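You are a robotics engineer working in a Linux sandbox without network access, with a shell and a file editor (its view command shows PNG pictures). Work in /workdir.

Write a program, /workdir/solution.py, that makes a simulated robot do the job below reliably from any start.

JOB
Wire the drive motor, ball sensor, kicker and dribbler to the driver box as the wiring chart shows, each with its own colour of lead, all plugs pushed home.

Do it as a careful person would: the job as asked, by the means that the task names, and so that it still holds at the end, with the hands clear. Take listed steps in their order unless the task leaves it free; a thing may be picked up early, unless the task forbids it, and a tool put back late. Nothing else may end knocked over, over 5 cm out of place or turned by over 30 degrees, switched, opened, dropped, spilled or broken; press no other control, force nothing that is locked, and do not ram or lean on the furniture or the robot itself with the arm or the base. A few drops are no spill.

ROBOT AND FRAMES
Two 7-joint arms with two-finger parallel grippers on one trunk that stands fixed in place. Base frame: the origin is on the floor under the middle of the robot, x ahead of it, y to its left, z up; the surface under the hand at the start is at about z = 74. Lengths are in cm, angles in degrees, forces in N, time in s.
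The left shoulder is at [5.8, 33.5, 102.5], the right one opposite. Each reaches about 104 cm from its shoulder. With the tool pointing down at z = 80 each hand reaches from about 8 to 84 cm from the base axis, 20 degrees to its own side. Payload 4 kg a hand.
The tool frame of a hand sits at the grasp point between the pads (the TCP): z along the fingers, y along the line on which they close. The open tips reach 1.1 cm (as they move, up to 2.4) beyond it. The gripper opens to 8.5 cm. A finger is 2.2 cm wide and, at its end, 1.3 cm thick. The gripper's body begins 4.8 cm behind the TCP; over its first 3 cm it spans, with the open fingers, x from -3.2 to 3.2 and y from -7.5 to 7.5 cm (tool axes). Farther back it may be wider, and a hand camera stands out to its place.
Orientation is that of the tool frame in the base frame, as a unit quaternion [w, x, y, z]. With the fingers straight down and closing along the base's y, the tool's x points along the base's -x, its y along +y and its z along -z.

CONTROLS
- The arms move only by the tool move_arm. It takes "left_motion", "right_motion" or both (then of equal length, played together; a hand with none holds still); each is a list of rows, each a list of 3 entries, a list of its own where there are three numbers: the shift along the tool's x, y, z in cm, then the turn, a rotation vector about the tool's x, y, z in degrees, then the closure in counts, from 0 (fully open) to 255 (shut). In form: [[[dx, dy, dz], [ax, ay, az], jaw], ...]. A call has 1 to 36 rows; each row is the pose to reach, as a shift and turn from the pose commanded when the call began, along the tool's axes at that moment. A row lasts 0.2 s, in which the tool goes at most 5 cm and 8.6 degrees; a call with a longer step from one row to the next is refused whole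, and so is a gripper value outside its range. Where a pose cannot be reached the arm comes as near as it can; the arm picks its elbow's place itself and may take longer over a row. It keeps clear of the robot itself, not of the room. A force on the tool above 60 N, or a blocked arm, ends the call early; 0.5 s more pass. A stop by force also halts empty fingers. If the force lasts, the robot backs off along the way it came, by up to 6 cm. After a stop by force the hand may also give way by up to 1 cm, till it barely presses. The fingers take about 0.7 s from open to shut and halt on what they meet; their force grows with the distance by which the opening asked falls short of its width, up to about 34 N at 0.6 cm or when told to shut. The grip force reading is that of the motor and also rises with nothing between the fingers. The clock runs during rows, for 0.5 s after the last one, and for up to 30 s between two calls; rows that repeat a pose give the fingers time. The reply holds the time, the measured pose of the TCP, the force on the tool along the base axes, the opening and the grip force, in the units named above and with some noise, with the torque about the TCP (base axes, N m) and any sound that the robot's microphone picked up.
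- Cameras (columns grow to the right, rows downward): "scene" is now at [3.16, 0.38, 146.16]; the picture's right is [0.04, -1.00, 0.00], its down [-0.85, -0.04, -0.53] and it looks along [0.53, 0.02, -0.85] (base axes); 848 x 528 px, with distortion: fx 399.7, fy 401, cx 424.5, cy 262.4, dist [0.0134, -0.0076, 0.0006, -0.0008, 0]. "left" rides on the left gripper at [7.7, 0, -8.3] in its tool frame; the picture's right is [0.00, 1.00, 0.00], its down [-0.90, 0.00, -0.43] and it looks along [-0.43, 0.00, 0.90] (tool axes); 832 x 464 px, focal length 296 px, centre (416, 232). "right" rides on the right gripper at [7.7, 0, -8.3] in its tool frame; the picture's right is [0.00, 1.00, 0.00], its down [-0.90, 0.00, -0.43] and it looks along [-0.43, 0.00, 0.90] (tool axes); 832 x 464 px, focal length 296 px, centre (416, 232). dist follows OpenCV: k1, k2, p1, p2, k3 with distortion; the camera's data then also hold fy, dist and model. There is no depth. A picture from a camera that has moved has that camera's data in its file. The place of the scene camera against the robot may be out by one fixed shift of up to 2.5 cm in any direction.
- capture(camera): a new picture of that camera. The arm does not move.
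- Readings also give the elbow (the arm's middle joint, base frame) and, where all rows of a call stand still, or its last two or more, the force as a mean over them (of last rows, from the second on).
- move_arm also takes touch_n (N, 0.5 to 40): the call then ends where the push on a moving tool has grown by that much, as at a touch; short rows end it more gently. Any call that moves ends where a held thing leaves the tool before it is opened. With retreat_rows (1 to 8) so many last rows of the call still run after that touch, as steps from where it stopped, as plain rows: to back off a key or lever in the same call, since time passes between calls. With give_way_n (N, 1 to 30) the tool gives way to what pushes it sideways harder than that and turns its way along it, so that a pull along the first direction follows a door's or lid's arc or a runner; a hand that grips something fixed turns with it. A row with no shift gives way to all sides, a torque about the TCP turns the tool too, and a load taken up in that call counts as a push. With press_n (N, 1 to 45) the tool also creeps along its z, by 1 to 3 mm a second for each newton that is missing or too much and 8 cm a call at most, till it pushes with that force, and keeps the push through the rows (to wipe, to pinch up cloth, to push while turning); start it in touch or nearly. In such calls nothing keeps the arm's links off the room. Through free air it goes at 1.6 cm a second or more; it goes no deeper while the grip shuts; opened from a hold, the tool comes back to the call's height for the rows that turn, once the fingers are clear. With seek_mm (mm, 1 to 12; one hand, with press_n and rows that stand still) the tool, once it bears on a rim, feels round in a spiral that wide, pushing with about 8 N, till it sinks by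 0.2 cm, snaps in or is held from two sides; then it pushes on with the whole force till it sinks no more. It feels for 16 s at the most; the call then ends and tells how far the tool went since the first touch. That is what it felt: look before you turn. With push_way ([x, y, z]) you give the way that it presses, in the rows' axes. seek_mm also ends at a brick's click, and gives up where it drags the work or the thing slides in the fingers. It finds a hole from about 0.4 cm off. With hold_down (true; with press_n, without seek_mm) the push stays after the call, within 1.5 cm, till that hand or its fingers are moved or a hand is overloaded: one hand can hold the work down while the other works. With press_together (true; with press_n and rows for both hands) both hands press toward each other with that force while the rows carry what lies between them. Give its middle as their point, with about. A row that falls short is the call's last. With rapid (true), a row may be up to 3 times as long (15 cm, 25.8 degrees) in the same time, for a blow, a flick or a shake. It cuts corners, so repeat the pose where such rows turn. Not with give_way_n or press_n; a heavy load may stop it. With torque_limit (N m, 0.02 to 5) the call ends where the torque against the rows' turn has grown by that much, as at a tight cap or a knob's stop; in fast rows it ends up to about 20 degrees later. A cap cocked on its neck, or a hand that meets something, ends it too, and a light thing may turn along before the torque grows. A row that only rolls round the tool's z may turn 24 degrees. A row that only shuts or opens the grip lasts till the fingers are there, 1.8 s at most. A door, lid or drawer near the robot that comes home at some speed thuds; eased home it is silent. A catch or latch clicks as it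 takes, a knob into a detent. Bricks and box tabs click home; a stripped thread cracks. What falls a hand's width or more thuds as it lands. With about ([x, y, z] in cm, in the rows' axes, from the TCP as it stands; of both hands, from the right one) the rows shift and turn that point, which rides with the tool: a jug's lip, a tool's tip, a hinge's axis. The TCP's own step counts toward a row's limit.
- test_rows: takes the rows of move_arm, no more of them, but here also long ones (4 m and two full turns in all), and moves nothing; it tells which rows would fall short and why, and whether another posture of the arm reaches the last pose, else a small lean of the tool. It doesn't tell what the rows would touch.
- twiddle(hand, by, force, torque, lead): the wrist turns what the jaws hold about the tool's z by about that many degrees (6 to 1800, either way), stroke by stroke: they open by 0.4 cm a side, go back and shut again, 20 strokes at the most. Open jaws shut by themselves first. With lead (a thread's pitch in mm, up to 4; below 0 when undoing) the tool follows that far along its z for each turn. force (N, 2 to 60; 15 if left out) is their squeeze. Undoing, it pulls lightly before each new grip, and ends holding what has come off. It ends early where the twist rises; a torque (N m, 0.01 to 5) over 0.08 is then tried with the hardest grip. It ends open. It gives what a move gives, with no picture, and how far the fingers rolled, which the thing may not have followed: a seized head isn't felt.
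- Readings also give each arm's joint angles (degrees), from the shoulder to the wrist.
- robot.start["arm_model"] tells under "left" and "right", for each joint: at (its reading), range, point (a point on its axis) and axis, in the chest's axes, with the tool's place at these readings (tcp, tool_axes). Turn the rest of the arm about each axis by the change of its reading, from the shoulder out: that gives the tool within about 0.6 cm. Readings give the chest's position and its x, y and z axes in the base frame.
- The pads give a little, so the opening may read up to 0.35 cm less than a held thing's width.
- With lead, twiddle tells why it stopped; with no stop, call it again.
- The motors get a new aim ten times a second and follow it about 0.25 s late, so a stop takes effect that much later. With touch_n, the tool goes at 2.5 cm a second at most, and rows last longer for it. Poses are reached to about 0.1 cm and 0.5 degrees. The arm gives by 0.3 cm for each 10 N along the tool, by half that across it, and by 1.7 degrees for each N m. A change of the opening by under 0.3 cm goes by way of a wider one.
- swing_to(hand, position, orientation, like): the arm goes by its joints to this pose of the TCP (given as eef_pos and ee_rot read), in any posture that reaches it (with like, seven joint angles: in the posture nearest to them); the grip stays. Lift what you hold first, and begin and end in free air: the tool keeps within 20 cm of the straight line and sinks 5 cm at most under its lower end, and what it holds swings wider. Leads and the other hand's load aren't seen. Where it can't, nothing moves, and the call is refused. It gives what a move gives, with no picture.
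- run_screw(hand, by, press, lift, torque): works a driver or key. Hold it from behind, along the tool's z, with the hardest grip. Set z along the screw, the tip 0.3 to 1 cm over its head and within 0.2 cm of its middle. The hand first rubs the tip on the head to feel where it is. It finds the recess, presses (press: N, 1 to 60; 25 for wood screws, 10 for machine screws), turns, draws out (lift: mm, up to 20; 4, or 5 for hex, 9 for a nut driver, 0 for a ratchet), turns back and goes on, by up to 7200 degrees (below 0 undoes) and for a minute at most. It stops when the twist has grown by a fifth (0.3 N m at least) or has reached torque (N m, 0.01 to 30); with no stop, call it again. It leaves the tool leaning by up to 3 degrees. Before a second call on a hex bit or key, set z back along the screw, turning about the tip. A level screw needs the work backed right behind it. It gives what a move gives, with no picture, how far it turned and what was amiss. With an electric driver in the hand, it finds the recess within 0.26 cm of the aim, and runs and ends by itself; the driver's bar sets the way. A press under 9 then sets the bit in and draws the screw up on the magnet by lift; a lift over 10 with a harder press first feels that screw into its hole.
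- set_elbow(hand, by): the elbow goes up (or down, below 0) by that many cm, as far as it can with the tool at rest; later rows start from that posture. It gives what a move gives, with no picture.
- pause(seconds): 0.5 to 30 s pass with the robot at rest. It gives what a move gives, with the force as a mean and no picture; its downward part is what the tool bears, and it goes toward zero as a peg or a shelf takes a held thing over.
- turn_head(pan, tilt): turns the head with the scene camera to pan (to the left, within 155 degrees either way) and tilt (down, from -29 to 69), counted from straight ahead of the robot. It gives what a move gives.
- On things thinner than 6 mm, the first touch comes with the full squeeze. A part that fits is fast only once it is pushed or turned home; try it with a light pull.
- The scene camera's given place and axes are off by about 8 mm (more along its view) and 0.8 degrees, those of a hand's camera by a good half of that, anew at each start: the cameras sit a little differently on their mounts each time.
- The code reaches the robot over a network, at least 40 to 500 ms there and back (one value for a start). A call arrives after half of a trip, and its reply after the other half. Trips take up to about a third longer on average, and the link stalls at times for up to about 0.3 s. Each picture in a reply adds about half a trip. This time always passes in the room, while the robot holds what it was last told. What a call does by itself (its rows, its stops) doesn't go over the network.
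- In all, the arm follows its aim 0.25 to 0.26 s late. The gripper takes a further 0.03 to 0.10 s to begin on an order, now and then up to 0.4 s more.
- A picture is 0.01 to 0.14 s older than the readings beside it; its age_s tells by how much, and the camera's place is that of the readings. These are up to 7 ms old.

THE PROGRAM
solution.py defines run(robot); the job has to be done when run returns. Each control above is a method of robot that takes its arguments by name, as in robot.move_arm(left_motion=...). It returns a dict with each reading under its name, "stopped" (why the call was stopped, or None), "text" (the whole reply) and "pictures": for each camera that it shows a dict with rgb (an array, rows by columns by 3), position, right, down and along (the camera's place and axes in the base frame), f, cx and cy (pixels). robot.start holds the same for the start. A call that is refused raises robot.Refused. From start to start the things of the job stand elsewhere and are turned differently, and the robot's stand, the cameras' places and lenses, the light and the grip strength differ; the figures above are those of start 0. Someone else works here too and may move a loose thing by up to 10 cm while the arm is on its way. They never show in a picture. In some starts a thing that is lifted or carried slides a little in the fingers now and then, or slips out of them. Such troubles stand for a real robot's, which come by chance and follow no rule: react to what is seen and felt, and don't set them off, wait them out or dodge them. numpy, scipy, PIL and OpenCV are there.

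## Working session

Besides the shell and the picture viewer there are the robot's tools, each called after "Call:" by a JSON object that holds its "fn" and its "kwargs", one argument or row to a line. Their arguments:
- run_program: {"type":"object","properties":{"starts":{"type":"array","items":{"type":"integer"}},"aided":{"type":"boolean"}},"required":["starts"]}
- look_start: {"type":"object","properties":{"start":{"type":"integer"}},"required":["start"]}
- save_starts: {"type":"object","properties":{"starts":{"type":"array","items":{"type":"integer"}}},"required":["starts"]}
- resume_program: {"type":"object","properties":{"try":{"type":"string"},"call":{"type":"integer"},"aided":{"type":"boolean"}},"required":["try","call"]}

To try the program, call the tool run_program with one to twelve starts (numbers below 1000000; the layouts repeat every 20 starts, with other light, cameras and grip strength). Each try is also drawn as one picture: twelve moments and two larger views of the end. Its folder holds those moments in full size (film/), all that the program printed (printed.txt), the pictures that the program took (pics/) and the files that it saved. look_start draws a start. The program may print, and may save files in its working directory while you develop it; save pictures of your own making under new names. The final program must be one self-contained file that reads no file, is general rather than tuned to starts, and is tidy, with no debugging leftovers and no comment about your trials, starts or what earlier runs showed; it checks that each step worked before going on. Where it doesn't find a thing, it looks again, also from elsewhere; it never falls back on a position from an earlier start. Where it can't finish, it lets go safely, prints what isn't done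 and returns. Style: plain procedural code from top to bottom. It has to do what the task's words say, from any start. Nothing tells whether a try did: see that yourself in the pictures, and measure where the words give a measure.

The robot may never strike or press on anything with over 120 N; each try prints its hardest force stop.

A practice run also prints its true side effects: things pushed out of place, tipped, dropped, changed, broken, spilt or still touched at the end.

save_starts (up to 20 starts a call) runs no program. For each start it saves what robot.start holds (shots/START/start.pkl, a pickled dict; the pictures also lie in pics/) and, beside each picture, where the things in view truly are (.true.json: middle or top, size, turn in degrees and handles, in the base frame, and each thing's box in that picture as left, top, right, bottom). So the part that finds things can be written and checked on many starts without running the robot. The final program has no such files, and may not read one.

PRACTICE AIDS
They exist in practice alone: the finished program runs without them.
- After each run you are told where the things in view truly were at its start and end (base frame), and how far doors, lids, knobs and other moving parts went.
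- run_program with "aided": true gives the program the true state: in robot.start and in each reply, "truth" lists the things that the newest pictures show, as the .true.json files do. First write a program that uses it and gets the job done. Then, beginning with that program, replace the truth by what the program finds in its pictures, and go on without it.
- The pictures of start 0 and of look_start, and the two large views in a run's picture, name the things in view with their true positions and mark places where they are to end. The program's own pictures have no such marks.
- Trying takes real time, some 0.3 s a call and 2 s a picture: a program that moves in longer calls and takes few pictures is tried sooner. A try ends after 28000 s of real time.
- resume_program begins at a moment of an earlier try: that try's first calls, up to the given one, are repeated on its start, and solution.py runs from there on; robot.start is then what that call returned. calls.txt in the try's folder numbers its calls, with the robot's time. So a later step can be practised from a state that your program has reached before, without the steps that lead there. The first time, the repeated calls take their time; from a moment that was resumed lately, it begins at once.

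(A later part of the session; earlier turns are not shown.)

```bash
cd /workdir; cat dev/p2_see.py
```

```text
# ---------------------------------------------------------------- pictures

def look(job, hand):
    view = make_view(hand, job.robot.capture(camera=hand.name)['pictures'][hand.name])
    tcp, axes = tool_pose(job, hand)
    view.from_tcp, view.tool_axes = view.picture['position'] - to_base(hand, tcp), hand.frame @ axes
    return view


def make_view(hand, picture):
    rgb = picture['rgb'].astype(np.float32)
    pixels = rgb[::4, ::4].reshape(-1, 3)
    level = pixels.mean(1)
    grey = (level > np.median(level)) & (np.ptp(pixels, axis=1) < 0.3 * level)
    if grey.sum() > 100:
        rgb /= np.median(pixels[grey] / level[grey, None], axis=0)
    view = SimpleNamespace(picture=picture, rgb=rgb, grey=rgb.mean(2), f=picture['f'],
                           middle=np.array([picture['cx'], picture['cy']]) - 0.5)
    view.place, view.axes = camera_pose(hand, picture)
    hue = cv2.cvtColor(rgb, cv2.COLOR_RGB2HSV)[..., 0]
    saturation = np.ptp(rgb, axis=2) / (rgb.max(2) + 10)
    view.masks = {colour: (np.abs(wrapped(hue - HUE[colour])) < 18)
                  & (saturation > LEAST_SATURATION[colour]) for colour in HUE}
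    view.masks['yellow'] &= hue > 41.5 - 10 * (saturation - 0.38)       # the wood is browner
    view.leads = np.any(list(view.masks.values()), axis=0)
    view.tints = {colour: rgb @ np.cos(np.radians(HUE[colour] - np.float32([0, 120, 240])))
                  for colour in HUE}
    return view


def camera_pose(hand, picture):
    """Place and axes of a hand's camera, put right by what is known of its mount."""
    axes = np.array([picture['right'], picture['down'], picture['along']], float).T
    place = picture['position'] - hand.camera_offset + axes @ hand.mount[:3]
    return to_rig(hand, place), hand.frame.T @ axes @ turned('XYZ', hand.mount[3:])


def project(view, points):
    local = (points - view.place) @ view.axes
    return view.middle + view.f * local[..., :2] / np.maximum(local[..., 2:], 0.1)


def in_picture(view, pixels, margin=0):
    limit = np.array(view.grey.shape[::-1]) - 1 - margin
    return np.all((pixels >= margin) & (pixels <= limit), axis=-1)


def sample(image, pixels):
    return ndimage.map_coordinates(image, [pixels[..., 1], pixels[..., 0]], float, order=1)


def plane_points(middle, across, down, half_width, half_height, pitch):
    u = np.arange(-round(half_width / pitch), round(half_width / pitch) + 1) * pitch
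    v = np.arange(-round(half_height / pitch), round(half_height / pitch) + 1) * pitch
    return middle + u[None, :, None] * across + v[:, None, None] * down


# ---------------------------------------------------------------- finding the rig

def find_socket(view, guess, across, reach):
    """The pixel of the middle of the socket's dark disc near this place, or None."""
    grid = plane_points(guess, across, Z, reach + 1.1, reach + 1.1, 0.05)
    radius = np.linalg.norm(plane_points(np.zeros(3), X, Y, 1.1, 1.1, 0.05), axis=2)
    disc = np.where(radius > SOCKET_RADIUS, 1.0, 0.3 * (np.abs(radius - 0.3) < 0.08))
    patch = sample(view.grey, project(view, grid))
    match = cv2.matchTemplate(patch.astype(np.float32), disc.astype(np.float32),
                              cv2.TM_CCOEFF_NORMED)
    _, likeness, _, (column, row) = cv2.minMaxLoc(match)
    middle = grid[row + len(disc) // 2, column + len(disc) // 2]
    if likeness < 0.75 or not in_picture(view, project(view, middle), 15):
        return None
    spokes = ring(0, 1, 48)[:, 1:]
    terms = np.c_[spokes, np.ones(len(spokes))]
    rays = (spokes @ [across, Z])[:, None] * np.linspace(0.5, 1.0, 26)[:, None]
    for _ in range(3):
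        shade = sample(view.grey, project(view, middle + rays))
        dark, light = np.median(shade[:, :4]), np.median(shade[:, -3:])
        if light - dark < 8:
            return None
        rim = 1.01 - 0.02 * np.clip((shade - dark) / (light - dark), 0, 1).sum(1)
        circle = np.linalg.lstsq(terms, rim, rcond=None)[0]
        middle = middle + circle[:2] @ [across, Z]
    is_round = np.std(rim - terms @ circle) < 0.04 and abs(circle[2] - SOCKET_RADIUS) < 0.1
    return project(view, middle) if is_round else None


def find_sockets(view, reach, origin=np.zeros(3), yaw=0.0):
    """Each socket that shows within reach of its expected place, with its pixel."""
    pixels = [find_socket(view, origin + turned('Z', yaw) @ socket, heading(yaw + 90), reach)
              for socket in SOCKETS]
    return [(socket, pixel) for socket, pixel in zip(SOCKETS, pixels) if pixel is not None]


def find_rig(view):
    """Origin and yaw, in the view's frame, at which the row of sockets shows, or None."""
    shade = np.log(view.grey + 10)
    spots = np.clip(ndimage.gaussian_filter(shade, 6) - ndimage.gaussian_filter(shade, 2), 0, 0.25)
    places = plane_points(np.array([58.0, 0, SOCKETS[0, 2]]), Y, X, 25, 18, 0.3)
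    guesses = []
    for yaw in np.arange(-25, 25.1, 0.6):
        score = sum(sample(spots, project(view, places + offset))
                    for offset in SOCKETS[:, 1:2] * heading(yaw + 90))
        for _ in range(2):
            row, column = np.unravel_index(score.argmax(), score.shape)
            guesses.append((score[row, column], yaw, places[row, column] * [1, 1, 0]))
            score[max(row - 4, 0):row + 5, max(column - 4, 0):column + 5] = 0
    for _, yaw, origin in sorted(guesses, key=lambda guess: -guess[0])[:20]:
        view.sockets = find_sockets(view, 1.4, origin, yaw)
        if len(view.sockets) >= 6:
            return origin, yaw
    return None


def fit_mount(hand, views):
    """Fit the camera's mount and the rig's frame to the sockets seen; gives the miss in pixels."""
    def misses(values):
        hand.mount, hand.origin, hand.frame = values[:6], values[6:9], turned('Z', values[9])
        for view in views:
            view.place, view.axes = camera_pose(hand, view.picture)
        return np.concatenate([project(view, socket) - pixel
                               for view in views for socket, pixel in view.sockets]
                              + [0.2 * values[:6], [0.3 * (values[8] - TABLE_Z)]])

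    start = np.r_[hand.mount, hand.origin, yaw_of(hand.frame[:, 0])]
    fitted = least_squares(misses, start, loss='soft_l1', f_scale=0.3).x
    return float(np.median(np.abs(misses(fitted))))


def calibrate(job, hand):
    """Find the rig, and show its sockets to a hand's camera from several sides; gives the views."""
    mirror = np.array([1, hand.side, 1])
    for far_place, far_lean in (([37, 6, 28], 28), ([32, 12, 32], 24), ([41, -2, 26], 32)):
        take_over(job, hand, flipped=True)
        rise(job, hand, 24)
        hand.origin, hand.frame, hand.mount = TABLE_Z * Z, np.eye(3), np.zeros(6)
        travel(job, hand, far_place * mirror, (0, far_lean, 0), settle=1)
        views = [look(job, hand)]
        found = find_rig(views[0])
        if not found:
            continue
        hand.origin, hand.frame = to_base(hand, found[0]), turned('Z', found[1])
        if fit_mount(hand, views) > 0.5:
            continue
        for place, yaw, lean in (([-14, 12, 22], -18, 18), ([-9, 20, 14], 15, 18),
                                 ([-9, 14, 16], 0, 0), ([-10, 8, 12], -38, 18),
                                 ([-10, 8, 12], 38, 18), ([-9, 2, 11], 0, 33)):
            travel(job, hand, place * mirror, (yaw * hand.side, lean, 0), settle=1)
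            views.append(look(job, hand))
            views[-1].sockets = find_sockets(views[-1], 1.2)
            fit_mount(hand, views)
        for view in views:
            view.sockets = find_sockets(view, 0.3)
        if min(len(view.sockets) for view in views) >= 3:
            terms = np.vstack([np.c_[np.eye(3), view.tool_axes] for view in views])
            seen = np.concatenate([view.from_tcp for view in views])
            hand.camera_offset = np.linalg.lstsq(terms, seen, rcond=None)[0][:3]
            miss = fit_mount(hand, views)
            print(f'{hand.name} camera set on the sockets to {miss:.2f} px')
            note('mount', hand.mount, hand.origin, yaw_of(hand.frame[:, 0]), hand.camera_offset, [len(v.sockets) for v in views])
            if miss < 0.25:
                return views
    raise Unfinished(f'the {hand.name} camera does not show the sockets well enough')


# ---------------------------------------------------------------- reading the chart

def inked_span(ink, axis):
    profile = ndimage.uniform_filter1d(ink.max(axis), 3)
    return np.flatnonzero(profile > 0.45 * profile.max())


def lettering(ink, last_letter=False):
    """A line of print cut out tightly and brought to one size, ready to be compared."""
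    ink = np.clip(ink - np.percentile(ink, 30), 0, None)
    columns = inked_span(ink, 0)
    if len(columns) < 3:
        return np.zeros(64 * 16)
    if last_letter:
        columns = columns[np.diff(columns).argmax() + 1:]
    cut = ink[:, columns[0]:columns[-1] + 1]
    rows = inked_span(cut, 1)
    cut = cut[rows[0]:rows[-1] + 1]
    cut = ndimage.gaussian_filter(cv2.resize(cut, (64, 16), interpolation=cv2.INTER_AREA), 0.8)
    cut = cut.ravel() - cut.mean()
    return cut / (np.linalg.norm(cut) + 1e-9)


def socket_label(views, socket):
    """What is printed over a socket, from the view that shows it largest."""
    half_width, height, half_height = (1.0, 1.7, 0.8) if socket in PORTS else (4.0, 1.5, 0.6)
    grid = plane_points(SOCKETS[socket] + height * Z, -Y, -Z, half_width, half_height, 0.04)

    def size(view):
        corners = project(view, grid[[0, 0, -1, -1], [0, -1, -1, 0]])
        clear = in_picture(view, corners).all() and corners[:, 1].max() < FINGER_ROW + 10
        return clear * cv2.contourArea(corners.astype(np.float32))

    view = max(views, key=size)
    return lettering(-sample(view.grey, project(view, grid)))


def chart_field(view, fields, pixel, port):
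    """The white print in the chart's dark field at this pixel, or None."""
    number = fields[int(pixel[1]), int(pixel[0])] if in_picture(view, pixel) else 0
    if not number:
        return None
    hull = cv2.convexHull(np.argwhere(fields == number)[:, ::-1].astype(np.int32))[:, 0]
    slant = hull @ np.array([[1, -1, -1, 1], [2, 2, -2, -2]])       # the picture is upside down
    corners = hull[slant.argmax(0)].astype(np.float32)
    area = cv2.contourArea(corners)
    if area < 300 or area < 0.85 * cv2.contourArea(hull) or hull[:, 1].max() > FINGER_ROW + 25:
        return None
    warp = cv2.getPerspectiveTransform(corners, np.float32([[0, 0], [240, 0], [240, 64], [0, 64]]))
    return lettering(cv2.warpPerspective(view.grey, warp, (240, 64))[8:-8, 7:-7], port)


def chart_rows(view):
    """For each colour of line on the chart, the print at its left and at its right end."""
    rows = {}
    for colour in HUE:
        blobs, _ = ndimage.label(view.masks[colour])
        for number, box in enumerate(ndimage.find_objects(blobs), 1):
            if box[1].stop - box[1].start < 40 or colour in rows:
                continue
            pixels = np.argwhere(blobs == number)[:, ::-1].astype(float)
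            middle = pixels.mean(0)
            along = np.linalg.svd(pixels - middle, full_matrices=False)[2][0]
            along *= np.sign(along[0])
            run = (pixels - middle) @ along
            paper = np.percentile(sample(view.grey, pixels + [0, 0.12 * np.ptp(run)]), 80)
            fields, _ = ndimage.label(ndimage.binary_opening(ndimage.binary_fill_holes(
                (view.grey < 0.5 * paper) & ~view.leads), np.ones((5, 5))))
            name = chart_field(view, fields, middle + along * (run.max() + 6), False)
            port = chart_field(view, fields, middle + along * (run.min() - 6), True)
            if name is not None and port is not None:
                rows[colour] = name, port
    return rows


def best_match(likeness):
    """Which label each print is, or None unless one way to pair them is clearly the best."""
    orders = np.array(list(permutations(range(len(likeness)))))
    scores = likeness[np.arange(len(likeness)), orders].sum(1)
    second, best = np.sort(scores)[-2:]
    note('likeness', likeness, best - second)
    return orders[scores.argmax()] if best - second > 0.3 and best > 0.5 * len(likeness) else None


def read_chart(job, views):
    """The sockets of each colour's lead, left one first, by the words on chart and boxes."""
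    labels = np.array([socket_label(views, socket) for socket in range(len(SOCKETS))])
    prints = {colour: [] for colour in HUE}
    for hand in sorted(job.hands, key=lambda hand: hand.parked):
        take_over(job, hand)
        rise(job, hand, 26)
        for place, lean in (([-3, 0, 28], 52), ([-1, -2, 31], 46), ([-4, 3, 25], 58)):
            travel(job, hand, np.array(place) * [1, hand.side, 1], (0, lean, 0), settle=1)
            for colour, row in chart_rows(look(job, hand)).items():
                prints[colour].append(row)
            if not all(prints.values()):
                continue
            likeness = np.array([np.mean(rows, axis=0) for rows in prints.values()]) @ labels.T
            devices, ports = best_match(likeness[:, 0, DEVICES]), best_match(likeness[:, 1, PORTS])
            if devices is not None and ports is not None:
                break
        travel(job, hand, [-16, 0, 28], (0, 10, 0))
        if all(prints.values()) and devices is not None and ports is not None:
            return {colour: sorted((DEVICES[device], PORTS[port]))
                    for colour, device, port in zip(prints, devices, ports)}
    raise Unfinished('the wiring chart could not be read')
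```

```bash
cd /workdir; cat dev/p3_plugs.py dev/p4_handle.py
```

```text
# ---------------------------------------------------------------- finding plugs

def outside(hull, pixels):
    return (pixels @ hull.equations[:, :2].T + hull.equations[:, 2]).max(1)


def outline(view, plug):
    """Points of the plug, in its frame, that make up its coloured outline, with their normals."""
    parts = plug_parts(plug.colour)
    hulls = [ConvexHull(project(view, on_plug(plug, part))) for part in parts]
    points, normals = [], []
    for part, hull, count in zip(parts, hulls, (56, 24)):
        corners = np.r_[hull.vertices, hull.vertices[0]]
        sides = np.diff(hull.points[corners], axis=0)
        run = np.r_[0, np.cumsum(np.linalg.norm(sides, axis=1))]
        along = np.linspace(0, run[-1], count, endpoint=False)
        rim = np.array([np.interp(along, run, values) for values in part[corners].T]).T
        side = sides[np.searchsorted(run, along, 'right') - 1]
        pixels = project(view, on_plug(plug, rim))
        free = np.all([outside(other, pixels) > 1 for other in hulls if other is not hull], axis=0)
        points.append(rim[free])
        normals.append((side[:, ::-1] * [1, -1] / np.linalg.norm(side, axis=1)[:, None])[free])
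    return np.vstack(points), np.vstack(normals)


def find_edges(view, colour, pixels, normals, reach):
    """Where the colour ends along each normal, and whether it does so within reach."""
    steps = np.arange(-reach - 1.5, reach + 1.6, 0.5)
    inside = sample(view.masks[colour], pixels[:, None] + steps[:, None] * normals[:, None])
    best = (np.cumsum(inside - 0.5, axis=1) - 0.1 * np.abs(steps)).argmax(1)
    edges = pixels + steps[best, None] * normals
    steps_across = np.arange(-2.0, 2.6, 0.5)
    tint = sample(view.tints[colour], edges[:, None] + steps_across[:, None] * normals[:, None])
    inner, outer = tint[:, :2].mean(1), tint[:, -1]
    share = np.clip((tint - outer[:, None]) / np.maximum(inner - outer, 1)[:, None], 0, 1)
    edges += (0.5 * share.sum(1) - 2.25)[:, None] * normals
    covered = sample(view.leads & ~view.masks[colour], edges + 2.5 * normals) > 0.5
    return edges, (best > 1) & (best < len(steps) - 3) & ~covered & in_picture(view, edges, 3)


def fit_plug(views, guess, doubt, reaches):
    """Move a plug from a guess till its outline lies on its colour's edges in all views.

    doubt is how far the guess may be out, along and about the plug's axes; reaches are the
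    lengths within which edges are sought, round by round.
    """
    def placed(values):
        return new_plug(guess.colour, on_plug(guess, values[:3]),
                        guess.axes @ turned('XYZ', values[3:6]))

    def misses(values):
        plug = placed(values)
        return np.concatenate([((project(view, on_plug(plug, points)) - edges) * normals).sum(1)
                               for view, points, normals, edges in seen]) + values[6]

    def costs(values):
        return np.r_[weights * misses(values), values / np.r_[doubt, 0.4]]

    values = np.zeros(7)
    for reach in reaches:
        plug, seen, count = placed(values), [], 0
        for view in views:
            points, normals = outline(view, plug)
            scale = view.f / np.linalg.norm(plug.centre - view.place)
            edges, found = find_edges(view, plug.colour, project(view, on_plug(plug, points)),
                                      normals, reach * scale)
            seen.append((view, points[found], normals[found], edges[found]))
            count += len(points)
        for _ in range(2):
            weights = 0.7 / np.hypot(1, misses(values) / max(0.3 * reach * scale, 0.7))
            values = least_squares(costs, values, method='lm', max_nfev=30).x
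    plug = placed(values)
    plug.quality = (np.abs(misses(values)) < max(0.07 * scale, 0.7)).sum() / count
    return plug


def plug_at(view, colour, centre):
    """The plug that lies on the table about here, whichever way it points."""
    def promise(plug):
        points, normals = outline(view, plug)
        pixels, margin = project(view, on_plug(plug, points)), 0.25 * scale * normals
        tail = project(view, on_plug(plug, np.outer(np.linspace(-1.8, -3.2, 6), X)))
        mask = view.masks[colour]
        return (np.mean(sample(mask, pixels - margin) - sample(mask, pixels + margin))
                + 0.5 * sample(mask, tail).mean())

    scale = view.f / np.linalg.norm(centre - view.place)
    guesses = [new_plug(colour, centre, turned('Z', yaw)) for yaw in range(0, 360, 15)]
    scores = np.array([promise(guess) for guess in guesses])
    peaks = np.flatnonzero(scores == ndimage.maximum_filter1d(scores, 5, mode='wrap'))
    plugs = [fit_plug([view], guesses[peak], (1, 1, 0.02, 3, 3, 20), (0.6, 0.35, 0.2))
             for peak in peaks[np.argsort(-scores[peaks])[:2]]]
    return max(plugs, key=lambda plug: plug.quality + promise(plug))


def loose_plugs(view, colour, middle, half_depth, half_width):
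    """The plugs of one colour that lie on this part of the table, the clearest first."""
    grid = plane_points(np.r_[middle[:2], PLUG_HALF[2]], Y, X, half_width, half_depth, 0.1)
    pixels = project(view, grid)
    own = (sample(view.masks[colour], pixels) > 0.5) & (grid[..., 0] < 0.3)
    if own.sum() < 100:
        return []
    crossing = (sample(view.leads, pixels) > 0.2) & ~own
    bridged = ndimage.distance_transform_edt(ndimage.distance_transform_edt(~own) < 5) > 4
    blobs, count = ndimage.label(ndimage.distance_transform_edt(own | crossing & bridged) > 5)
    plugs = []
    for number in range(1, count + 1):
        if 12 < (blobs == number).sum() < 900:
            plugs.append(plug_at(view, colour, grid[blobs == number].mean(0)))
    kept = []
    for plug in sorted(plugs, key=lambda plug: -plug.quality):
        if plug.quality > 0.4 and all(np.linalg.norm(plug.centre - k.centre) > 1.3 for k in kept):
            kept.append(plug)
    return kept


def seat_colour(view, socket):
    """The colour of the plug that stands in this socket, or None."""
    pixels = project(view, plane_points(SOCKETS[socket] + [-1.4, 0, 0.3], X, Y, 0.9, 0.45, 0.15))
    return next((colour for colour in HUE if sample(view.masks[colour], pixels).mean() > 0.7), None)


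def leads_near(views, plug):
    """Points round a plug that leads fill; with one view they can only be put on the table."""
    heights = np.arange(0.2, 6.5, 0.25) if len(views) > 1 else [0.2]
    points = np.vstack([plane_points(np.r_[plug.centre[:2], height], X, Y, 5, 5, 0.22)
                        .reshape(-1, 3) for height in heights])
    for view in views:
        points = points[sample(view.leads, project(view, points)) > 0.2]
    alike = np.all([[sample(view.masks[colour], project(view, points)) > 0.2 for colour in HUE]
                    for view in views], axis=0).any(0)
    own = np.all([outside(ConvexHull(project(view, on_plug(plug, plug_parts(plug.colour)[0]))),
                          project(view, points)) < 1.5 for view in views], axis=0)
    return points[alike & ~own]


# ---------------------------------------------------------------- choosing a grip

def hand_shape(gap):
    """Fingers and body, each by its half sizes along x and y at heights over the finger tips."""
    pad = gap / 2
    return (np.array([[0, 1.1, pad + 1.3], [3.6, 1.1, pad + 1.3], [4.3, 1.35, pad + 2.7],
                      [5.1, 1.35, pad + 3.3], [9.3, 1.35, 6.6], [10.3, 1.35, 6.4]]),
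            np.array([[4.5, 1.95, pad + 1.6], [7.1, 1.95, 2.6], [7.2, 3.2, 3.8], [10.2, 3.2, 3.8],
                      [10.3, 3.8, 4.3], [26, 4.5, 4.5]]))


@lru_cache
def hand_points(gap):
    edges = np.vstack([np.linspace(part[:-1], part[1:], 6).reshape(-1, 3)
                       for part in hand_shape(gap)])
    quarter = np.c_[edges[:, 1:], TIP - edges[:, 0]]
    return np.vstack([quarter * [x, y, 1] for x, y in product((-1, 1), (-1, 0, 1))]
                     + [CAMERA_IN_TOOL + ball(3.2)])


def rig_clearance(place, axes, gap):
    x, y, z = (place + hand_points(gap) @ axes.T).T
    return min(np.max([front - x, least - np.abs(y), np.abs(y) - most, z - top], axis=0).min()
               for front, least, most, top in RIG_BLOCKS)


def in_the_way(points, place, axes, gap, held):
    """How many of the points the hand meets as it comes down and shuts on a thing so wide."""
    x, y, z = ((points - place) @ axes).T
    heights, half_x, half_y = hand_shape(gap)[0].T
    inner = min(held / 2 + 0.3, gap / 2 - 0.05)
    return int(np.sum((z < TIP + 0.05) & (np.abs(x) < np.interp(TIP - z, heights, half_x) + 0.12)
                      & (np.abs(y) > inner) & (np.abs(y) < np.interp(TIP - z, heights, half_y) + 0.12)))


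def plug_grips(plug, leads):
    """The ways to take a plug that keep the hand off the rig, the least troublesome first."""
    pitch = np.degrees(np.arcsin(plug.axes[2, 0]))
    grips = []
    for lean, roll, ahead, depth, gap in product((10, 3, 20), (0, -11, 11), (0.2, 0.6, -0.25),
                                                 (1.9, 2.3), (3.0, 2.4, 2.0)):
        angles = np.array([yaw_of(plug.axes[:, 0]), lean + pitch, roll])
        axes = tool_axes(angles)
        place = plug.centre - axes @ [-ahead, 0, depth]
        lack = max(0.12 - (place + hand_points(gap) @ axes.T)[:, 2].min(), 0)
        place, depth = place - lack * axes[:, 2], depth + lack
        at_socket = tool_axes((0, lean, 0))
        pushed = seated_plug(plug.colour, 0).centre - at_socket @ [-ahead, 0, depth]
        if min(rig_clearance(place, axes, gap), rig_clearance(pushed, at_socket, 2.4)) < 0.15:
            continue
        blocked = in_the_way(leads, place, axes, gap, 2 * PLUG_HALF[1])
        cost = (0.03 * abs(lean - 10) + 0.06 * abs(roll) + 0.6 * abs(ahead - 0.2)
                + 2.0 * (depth - 1.9) + 0.5 * (3.0 - gap) + 0.8 * np.sqrt(blocked))
        grips.append(SimpleNamespace(place=place, angles=angles, gap=gap, lean=lean, cost=cost,
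                                     blocked=blocked))
    return sorted(grips, key=lambda grip: grip.cost)


def best_grip(hand, flipped, grips, socket):
    """The first of these grips from which the arm can also bring the plug to the socket."""
    hopeless = set()
    for grip in grips:
        if tuple(grip.angles) in hopeless:
            continue
        end = SOCKETS[socket] + [-2.0, 0, 2.0]
        yaw = grip.angles[0]
        for start_yaw in (yaw, yaw - 360 * np.sign(yaw))[:1 + (abs(yaw) > 150)]:
            start, goal = np.r_[start_yaw, grip.angles[1:]], np.array([0, grip.lean, 0])
            poses = [(grip.place + share * (end - grip.place), start + share * (goal - start))
                     for share in (1, 0.75, 0.5, 0.25, 0)] + [(grip.place + 7 * Z, start)]
            if joint_room(hand, poses, flipped) > 5:
                return SimpleNamespace(**{**vars(grip), 'angles': start})
        hopeless.add(tuple(grip.angles))
    return None


# ---------------------------------------------------------------- taking and carrying a plug

def holds_plug(job, hand):
    return abs(reading(job, hand, 'finger_gap') - 2 * PLUG_HALF[1]) < 0.2


def go_above(job, hand, place, angles):
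    """Bring the hand to a pose well over the table, keeping out from over the rig on the way."""
    rise(job, hand, 16)
    staging = np.array([min(place[0], -10), place[1], max(place[2], 18)])
    return travel(job, hand, staging, angles) and move(job, hand, [(place, angles)], settle=1)


def take_plug(job, hand, plug, grip, socket):
    """Look at a plug closely and grip it; gives how it lies in the tool frame, or None."""
    aside = heading(grip.angles[0] + 90)
    aside *= -1 if aside[0] > 0.3 or (aside[0] > -0.3 and aside[1] * hand.side > 0) else 1
    hand.jaw = jaw_for(grip.gap)
    go_above(job, hand, np.r_[(plug.centre + 7 * aside)[:2], 16.5], grip.angles)
    views = [look(job, hand)]
    plug = fit_plug(views, plug, (0.6, 0.6, 0.15, 6, 6, 10), (0.7, 0.35, 0.2, 0.12))
    note('close', desc(plug))
    if plug.quality < 0.4:
        return None
    if not move(job, hand, [(grip.place + 11 * Z, grip.angles), (grip.place + 6.5 * Z, grip.angles)],
                settle=1):
        return None
    views.append(look(job, hand))
    plug = fit_plug(views, plug, (0.5, 0.5, 0.4, 15, 10, 6), (0.5, 0.25, 0.15, 0.1))
    note('closer', desc(plug))
    if plug.quality < 0.4:
        return None
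    grip = best_grip(hand, hand.flipped, plug_grips(plug, leads_near(views, plug)), socket)
    note('grip', grip)
    if grip is None or abs(grip.angles[0] - current_angles(job, hand)[0]) > 40:
        return None
    hand.jaw = jaw_for(grip.gap)
    line_up(job, hand, grip.place + 2.2 * Z, grip.angles, touch_n=5)
    move(job, hand, [(grip.place, grip.angles)], step=0.25, settle=1, touch_n=4)
    tcp, axes = tool_pose(job, hand)
    note('down', tcp - grip.place, reading(job, hand, 'force'))
    if tcp[2] < grip.place[2] + 0.45:
        set_gap(job, hand, 0)
        note('gap', reading(job, hand, 'finger_gap'), reading(job, hand, 'force'))
        if holds_plug(job, hand):
            tcp, axes = tool_pose(job, hand)
            along = plug.axes[:, 0] @ axes
            lean = np.degrees(np.arctan2(along[2], -along[0]))
            return new_plug(plug.colour, (plug.centre - tcp) @ axes * [1, 0, 1],
                            tool_axes((0, lean, 0)).T)
    let_go(job, hand, grip.gap)
    return None


def let_go(job, hand, gap):
    set_gap(job, hand, gap)
    shift_by(job, hand, 6.5 * Z, step=1.5, settle=1)


def held_plug(job, hand, hold):
    tcp, axes = tool_pose(job, hand)
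    return new_plug(hold.colour, tcp + axes @ hold.centre, axes @ hold.axes)


def pose_for(hold, centre):
    """The tool's pose that puts the held plug here, pointing at the sockets."""
    along = hold.axes[:, 0]
    angles = np.array([0, np.degrees(np.arctan2(along[2], -along[0])), 0])
    return centre - tool_axes(angles) @ hold.centre, angles


def put_down(job, hand, hold):
    """Lay the held plug on the table, clear of the rig."""
    if reading(job, hand, 'finger_gap') > 0.2:
        centre = held_plug(job, hand, hold).centre
        shift_by(job, hand, min(-9 - centre[0], 0) * X, touch_n=8)
        shift_by(job, hand, (PLUG_HALF[2] + 0.25 - centre[2]) * Z, step=0.4, touch_n=4)
    let_go(job, hand, 3.0)


def carry(job, hand, hold, socket):
    """Bring the held plug low over the table to just before its socket."""
    standoff = seated_plug(hold.colour, socket).centre - (PIN[hold.colour] + STANDOFF) * X
    place, angles = pose_for(hold, standoff)
    start, start_angles = tool_pose(job, hand)[0], current_angles(job, hand)
    height = place[2] + CARRY_HEIGHT - standoff[2]
    stops = [(start + 1.5 * Z, start_angles), ([min(start[0], -8), start[1], height], start_angles)]
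    return (move(job, hand, stops, touch_n=7)
            and travel(job, hand, [-8, place[1], height], angles, touch_n=7)
            and move(job, hand, [(np.r_[place[:2], height], angles), (place, angles)], touch_n=7)
            and holds_plug(job, hand))


# ---------------------------------------------------------------- pushing a plug home

def see_hold(job, hand, hold, doubt=(0.3, 0.03, 0.3, 0.5, 6, 0.5)):
    """How the plug lies in the tool frame, by a new picture."""
    plug = fit_plug([look(job, hand)], held_plug(job, hand, hold), doubt, (0.8, 0.4, 0.2, 0.1))
    tcp, axes = tool_pose(job, hand)
    seen = new_plug(hold.colour, (plug.centre - tcp) @ axes, axes.T @ plug.axes)
    seen.quality = plug.quality
    note('hold', seen.centre, pose_for(seen, np.zeros(3))[1][1], round(seen.quality, 2), 'was', hold.centre, pose_for(hold, np.zeros(3))[1][1])
    return seen


def relieve(job, hand):
    """Give way till the hand no longer presses on what it holds."""
    for _ in range(2):
        axes = tool_pose(job, hand)[1]
        force = np.array(reading(job, hand, 'force')) @ hand.frame @ axes
        if np.linalg.norm(force) > 3:
            send_rows(job, hand, [[(GIVE * force).tolist(), [0, 0, 0], hand.jaw]] * 2)


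def push_in(job, hand, hold, socket):
    """Push the held plug straight in; gives how far short of home it stays."""
    home = seated_plug(hold.colour, socket).centre
    shift_by(job, hand, (home[0] + 0.85 - held_plug(job, hand, hold).centre[0]) * X,
             step=0.1, settle=1, touch_n=19)
    note('pushed', held_plug(job, hand, hold).centre - home, reading(job, hand, 'force'), reading(job, hand, 'torque'))
    return home[0] - held_plug(job, hand, hold).centre[0]


def insert(job, hand, hold, socket):
    """Line the held plug up and push it home; True if it went all the way."""
    home = seated_plug(hold.colour, socket).centre
    standoff = home - (PIN[hold.colour] + STANDOFF) * X
    for attempt in range(2):
        line_up(job, hand, *pose_for(hold, standoff), touch_n=7)
        see_hold(job, hand, hold)
        if push_in(job, hand, hold, socket) < 0.2:
            relieve(job, hand)
            return True
        see_hold(job, hand, hold)
        shift_by(job, hand, (standoff[0] - held_plug(job, hand, hold).centre[0]) * X, step=0.3)
    return False


def seat_gap(view, colour, socket):
    """How far the plug in this socket stands out from home, or None if none shows there."""
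    home = seated_plug(colour, socket)
    plug = fit_plug([view], home, (0.6, 0.05, 0.03, 12, 1.5, 1.5), (0.9, 0.4, 0.2, 0.1))
    note('seat', socket, desc(plug))
    return home.centre[0] - plug.centre[0] if plug.quality > 0.35 else None


def plug_in(job, hand, plug, grip, socket):
    hold = take_plug(job, hand, plug, grip, socket)
    if hold is None:
        return False
    see_hold(job, hand, hold)
    if not (carry(job, hand, hold, socket) and insert(job, hand, hold, socket)):
        put_down(job, hand, hold)
        return False
    let_go(job, hand, 2.4)
    gap = seat_gap(look(job, hand), plug.colour, socket)
    return gap is not None and gap < 0.15
```

```bash
cd /workdir; cat dev/p5_main.py dev/hook.py dev/build.py dev/off.py dev/calls.py; cat /tmp/t7.py /tmp/t8.py /tmp/x1.py
```

```text
# ---------------------------------------------------------------- the job

def survey(job, hand):
    """A view of the whole table, the colour in each socket and the plugs that lie loose."""
    take_over(job, hand)
    rise(job, hand, 18)
    travel(job, hand, [-20, 4 * hand.side, 38], (0, 0, 0), step=4.0, settle=1)
    view = look(job, hand)
    seats = [seat_colour(view, socket) for socket in range(len(SOCKETS))]
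    plugs = []
    for colour in HUE:
        if seats.count(colour) < 2:
            plugs += loose_plugs(view, colour, -20 * X, 21, 50)[:2 - seats.count(colour)]
    note('survey', job.now['time'], seats, *['\n      ' + desc(plug) for plug in plugs])
    return view, seats, plugs


def next_step(job, view, seats, plugs):
    """The plug, socket, hand and grip that promise the least trouble, or None."""
    steps = []
    for plug in plugs:
        grips = plug_grips(plug, leads_near([view], plug))
        sockets = [socket for socket in job.wiring[plug.colour] if seats[socket] is None]
        mates = [other for other in plugs if other.colour == plug.colour and other is not plug]
        on_left = bool(mates) and (mates[0].centre - plug.centre) @ plug.axes[:, 1] < 0
        for socket, hand, flipped in product(sockets, job.hands, (True, False)):
            grip = best_grip(hand, flipped, grips, socket)
            if grip is None:
                continue
            crossed = bool(mates) and on_left != (socket == sockets[0])
            cost = (grip.cost + 4 * (1 - plug.quality) + 0.4 * hand.parked
                    + 1.2 * (flipped != hand.flipped) + 1.0 * crossed - 1.5 * (len(sockets) == 1)
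                    - 0.1 * plug.centre[0] + 1.5 * job.setbacks[socket])
            steps.append(SimpleNamespace(plug=plug, socket=socket, hand=hand, flipped=flipped,
                                         grip=grip, cost=cost))
    return min(steps, key=lambda step: step.cost, default=None)


def wire(job):
    hand = min(job.hands, key=lambda hand: hand.parked)
    for _ in range(16):
        view, seats, plugs = survey(job, hand)
        if all(seats):
            return
        step = next_step(job, view, seats, plugs)
        if step is None:
            raise Unfinished('no loose plug can be taken')
        hand = step.hand
        print(f'{step.plug.colour} plug to socket {step.socket} with the {hand.name} hand')
        note('step', step.flipped, step.cost, step.grip)
        take_over(job, hand, step.flipped)
        if not plug_in(job, hand, step.plug, step.grip, step.socket):
            note('FAILED')
            job.setbacks[step.socket] += 1
    raise Unfinished('too many attempts')


def run(robot):
    hands = [new_hand('left', 1, robot.start), new_hand('right', -1, robot.start)]
    job = SimpleNamespace(robot=robot, now=robot.start, hands=hands, setbacks=[0] * len(SOCKETS))
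    try:
        prepare(job)
        wire(job)
        print('All eight plugs are home.')
    except Unfinished as reason:
        print(f'Not done: {reason}.')
    for hand in job.hands:
        park(job, hand)


def prepare(job):
    views = [view for hand in job.hands for view in calibrate(job, hand)]
    job.wiring = read_chart(job, views)
    print(job.wiring)


# ---- development only
import pickle as _pickle, time as _time, os as _os
_log = []
def _fmt(v):
    if isinstance(v, SimpleNamespace): return {k: _fmt(x) for k, x in vars(v).items()}
    return np.round(v, 2).tolist() if isinstance(v, (np.ndarray, float, np.floating)) else v
def note(*a):
    print('  #', *[_fmt(v) for v in a])
def desc(p):
    return '%s %s ypr %s q %.2f' % (p.colour, np.round(p.centre, 2).tolist(), Rotation.from_matrix(p.axes).as_euler('ZYX', degrees=True).round(1).tolist(), p.quality)
class _Rec:
    def __init__(self, robot):
        self._r = robot; self.start = robot.start; self.Refused = robot.Refused; self.n = 0
    def __getattr__(self, name):
        def call(**kw):
            try:
                r = getattr(self._r, name)(**kw)
            except self._r.Refused as e:
                _log.append((name, kw, str(e))); print('  # refused', len(_log), name, e); raise
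            s = dict(r); s['pictures'] = {c: dict(p, rgb=cv2.imencode('.png', p['rgb'])[1]) for c, p in r.get('pictures', {}).items()}
            _log.append((name, kw, s)); n = len(_log)
            if r.get('stopped'): print('  # stopped', n, r['stopped'][:110])
            for l in r['text'].split('\n'):
                if 'out of reach' in l or 'heard' in l: print('  #', n, l[:200])
            if name == 'capture': print('  # pic', sum(l[0] == 'capture' for l in _log) - 1, 'call', n)
            return r
        return call
_prepare = prepare
_RESUME = None
def prepare(job):
    if _RESUME is None: return _prepare(job)
    job.wiring = {'red': [0, 3], 'yellow': [1, 5], 'blue': [2, 6], 'green': [4, 7]}
    for h in job.hands:
        v = _RESUME[h.name]
        h.mount, h.origin, h.frame, h.camera_offset = np.array(v[:6]), np.array(v[6:9]), turned('Z', v[9]), np.array(v[10:13])
    job.now = job.robot.pause(seconds=0.5)
    for h in job.hands:
        h.parked = bool(np.linalg.norm(np.array(reading(job, h, 'eef_pos')) - np.array(PARK) * [1, h.side, 1]) < 2)
        h.flipped = reading(job, h, 'joint angles')[5] < 0
        h.jaw = min(max(jaw_for(reading(job, h, 'finger_gap')), 0), 255)
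_run = run
def run(robot):
    t = _time.time()
    try:
        _run(_Rec(robot))
    finally:
        _pickle.dump(({k: v for k, v in robot.start.items() if k != 'pictures'}, _log), open('log.pkl', 'wb'))
        print('  # wall', round(_time.time() - t), 'cpu', round(_time.process_time()))
# python3 dev/build.py [resume RUN] [extra.py]
import sys, glob, re
a = sys.argv[1:]
s = ''.join(open(f).read() for f in sorted(glob.glob('/workdir/dev/p[0-9]_*.py')))
h = open('/workdir/dev/hook.py').read()
if a and a[0] == 'resume':
    d = {}
    for l in open(f'/workdir/runs/{a[1]}/printed.txt'):
        if 'camera set on' in l: name = l.split()[0]
        if '# mount' in l: d[name] = [float(x) for x in re.findall(r'-?\d+\.?\d*', l)][:13]
    h = h.replace('_RESUME = None', f'_RESUME = {d}')
    a = a[2:]
s += ''.join(open(f).read() for f in a) + h
compile(s, 'solution.py', 'exec')
open('/workdir/solution.py', 'w').write(s)
import pickle, sys, os, glob
os.chdir('/workdir')
def note(*a):
    import numpy as np
    print('  #', *[np.round(v, 2).tolist() if isinstance(v, (np.ndarray, float, np.floating)) else v for v in a])
for f in sorted(glob.glob('dev/p[0-9]_*.py')):
    exec(compile(open(f).read(), f, 'exec'))
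np.set_printoptions(precision=2, suppress=True, linewidth=160)
def load(run):
    start, log = pickle.load(open(f'runs/{run}/log.pkl', 'rb'))
    pics = []; last = start
    for n, (name, kw, r) in enumerate(log, 1):
        if isinstance(r, str): continue
        if name == 'capture':
            p = dict(r['pictures'][kw['camera']]); p['rgb'] = cv2.imdecode(p['rgb'], 1)
            pics.append(SimpleNamespace(call=n, cam=kw['camera'], pic=p, now=last, truth=r.get('truth')))
        elif 'left_eef_pos' in r: last = r
    return start, log, pics
def calibrated(run):
    """hands as the run had them, from its printed mounts"""
    import re
    start, log, pics = load(run)
    hands = {}; name = None
    for l in open(f'runs/{run}/printed.txt'):
        if 'camera set on' in l: name = l.split()[0]
        if '# mount' in l:
            v = [float(x) for x in re.findall(r'-?\d+\.?\d*', l)]
            h = new_hand(name, 1 if name == 'left' else -1, start)
            h.mount, h.origin, h.frame, h.camera_offset = np.array(v[:6]), np.array(v[6:9]), turned('Z', v[9]), np.array(v[10:13])
            hands[name] = h
    return hands, log, pics
def draw(view, plugs, k=2):
    im = cv2.resize(view.picture['rgb'][..., ::-1], None, fx=k, fy=k, interpolation=cv2.INTER_CUBIC)
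    for p in plugs:
        pts, n = outline(view, p)
        for q in project(view, on_plug(p, pts)): cv2.circle(im, tuple(np.round((q + .5) * k * 16 - 8).astype(int)), 14, (255, 0, 255), -1, cv2.LINE_AA, 4)
    return im
def desc(p):
    return '%s %s ypr %s q %.2f' % (p.colour, p.centre, Rotation.from_matrix(p.axes).as_euler('ZYX', degrees=True).round(1), p.quality)
def closeups(run):
    """(pic index of second view, plug) for each 'closer' note"""
    import re
    out = []; k = None
    for l in open(f'runs/{run}/printed.txt'):
        if '# pic' in l: k = int(l.split()[2])
        if '# closer' in l:
            v = [float(x) for x in re.findall(r'-?\d+\.?\d*', l)]
            p = new_plug(l.split()[2], np.array(v[:3]), turned('ZYX', v[3:6])); p.quality = v[6]
            out.append((k, p))
    return out
def crop(im, c, w, h):
    im = cv2.copyMakeBorder(im, h, h, w, w, cv2.BORDER_CONSTANT)
    x, y = int(c[0]) + w - w // 2, int(c[1]) + h - h // 2
    return im[y:y + h, x:x + w]
def grid(ims, cols, out='v/a.png'):
    ims = list(ims)
    while len(ims) % cols: ims.append(ims[-1] * 0)
    cv2.imwrite(out, np.vstack([np.hstack(ims[i:i + cols]) for i in range(0, len(ims), cols)]))
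exec(open('/workdir/dev/off.py').read())
run,a,b=sys.argv[1],int(sys.argv[2]),int(sys.argv[3])
start,log,pics=load(run)
for n,(name,kw,r) in enumerate(log,1):
    if not a<=n<=b: continue
    if isinstance(r,str) or name=='capture': print(n,name); continue
    h='left' if 'left_motion' in kw or kw.get('hand')=='left' else 'right'
    if name=='pause': h=sys.argv[4] if len(sys.argv)>4 else h
    rows=kw.get(h+'_motion',[]); hand=new_hand(h,1,start)
    ang=tool_angles(tool_pose(SimpleNamespace(now=r),hand)[1])
    print(n,name,h[0],r['time'],len(rows),np.round(rows[-1][0],2) if rows else '',rows[-1][2] if rows else '',{k:v for k,v in kw.items() if 'motion' not in k and k not in('hand','like','orientation','position')},r[h+'_eef_pos'],ang.round(1),r.get(h+'_mean force',r[h+'_force']),r[h+'_finger_gap'],(r['stopped'] or '')[:30], 'SNAP' if 'snap' in r['text'] else '')
exec(open('/workdir/dev/off.py').read())
import time
for run in ('008_start3','008_start13','008_start9','008_start17'):
    hands,log,pics=calibrated(run)
    p=pics[-1]; h=hands[p.cam]; t=time.time(); v=make_view(h,p.pic)
    for x in hands.values(): x.flipped=True; x.parked=x is not h
    plugs=[q for c in HUE for q in loose_plugs(v,c,np.array([-20,0,0]),21,48)]
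    job=SimpleNamespace(hands=list(hands.values()),wiring={'red': [0, 3], 'yellow': [1, 5], 'blue': [2, 6], 'green': [4, 7]},setbacks=[0]*8)
    seats=[seat_colour(v,s) for s in range(8)]
    st=next_step(job,v,seats,plugs)
    print(run,time.time()-t,seats,desc(st.plug),st.socket,st.hand.name,st.flipped,st.grip)
    for q in plugs:
        g=plug_grips(q,leads_near([v],q))
        print('  ',desc(q),len(g),(round(g[0].cost,2),g[0].blocked) if g else None,g[0].angles if g else 0)
exec(open('/workdir/dev/off.py').read())
run=sys.argv[1]
hands,log,pics=calibrated(run)
ims=[]
for k,p in closeups(run)[int(sys.argv[2]):int(sys.argv[3])]:
    vs=[make_view(hands[pics[i].cam],pics[i].pic) for i in (k-1,k)]
    pts=leads_near(vs,p)
    for v in vs:
        im=draw(v,[p],3); ims.append(crop(im,project(v,p.centre)*3,420,420))
    loc=(pts-p.centre*[1,1,0])@turned('Z',yaw_of(p.axes[:,0]))
    a=np.full((420,420,3),255,np.uint8); b=a.copy()
    for q in loc[np.argsort(loc[:,2])]:
        col=(int(255-q[2]*40),0,int(q[2]*40))
        cv2.circle(a,(int(210+q[1]*35),int(210+q[0]*35)),3,col,-1); 
        if abs(q[0]+.3)<1.6: cv2.circle(b,(int(210+q[1]*35),int(400-q[2]*35)),3,col,-1)
    cv2.rectangle(a,(186,161),(234,259),(0,160,0)); cv2.rectangle(b,(186,351),(234,400),(0,160,0)); cv2.putText(a,str(k),(5,20),0,.7,0)
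    ims+=[a,b]
grid(ims,4)

def wire(job):
    hand=job.hands[0]; hand.jaw=255
    hold=new_plug('red',np.array([-0.27,0,1.94]),tool_axes((0,2.98,0)).T)
    home=seated_plug('red',0).centre; standoff=home-1.6*X
    def st(tag): note(tag, held_plug(job,hand,hold).centre-home, current_angles(job,hand), job.now.get('left_mean force',reading(job,hand,'force')))
    for dy,dz in ((0.15,0),(0.25,0),(0.35,0),(0.45,0),(-0.25,0),(-0.35,0),(0,0.15),(0,0.25),(0,0.35),(0,0.45),(0,-0.15),(0,-0.25),(0,-0.35),(0,-0.45)):
        line_up(job,hand,*pose_for(hold,standoff+[0,dy,dz]),touch_n=7); st('at')
        shift_by(job,hand,1.5*X,step=0.1,settle=2,touch_n=19); st('   pushed')
        shift_by(job,hand,-1.5*X,step=0.3)
    see_hold(job,hand,hold)
    line_up(job,hand,*pose_for(hold,standoff+[0,0.4,0.3]),touch_n=7); st('at')
    shift_by(job,hand,1.0*X,step=0.1,settle=2,touch_n=3); st('touch')
    axes=tool_pose(job,hand)[1]
    send_rows(job,hand,[[[0,0,0],[0,0,0],255]]*3,press_n=16,seek_mm=6,push_way=(X@axes).tolist()); st('seek'); print(job.now['text'])
    see_hold(job,hand,hold)
    shift_by(job,hand,0.2*X,step=0.1,settle=2,touch_n=8); st('more')
    for k in range(14):
        shift_by(job,hand,-0.15*X,step=0.1,settle=2); st('pull')
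    job.hands=[]; raise Unfinished("x")
```

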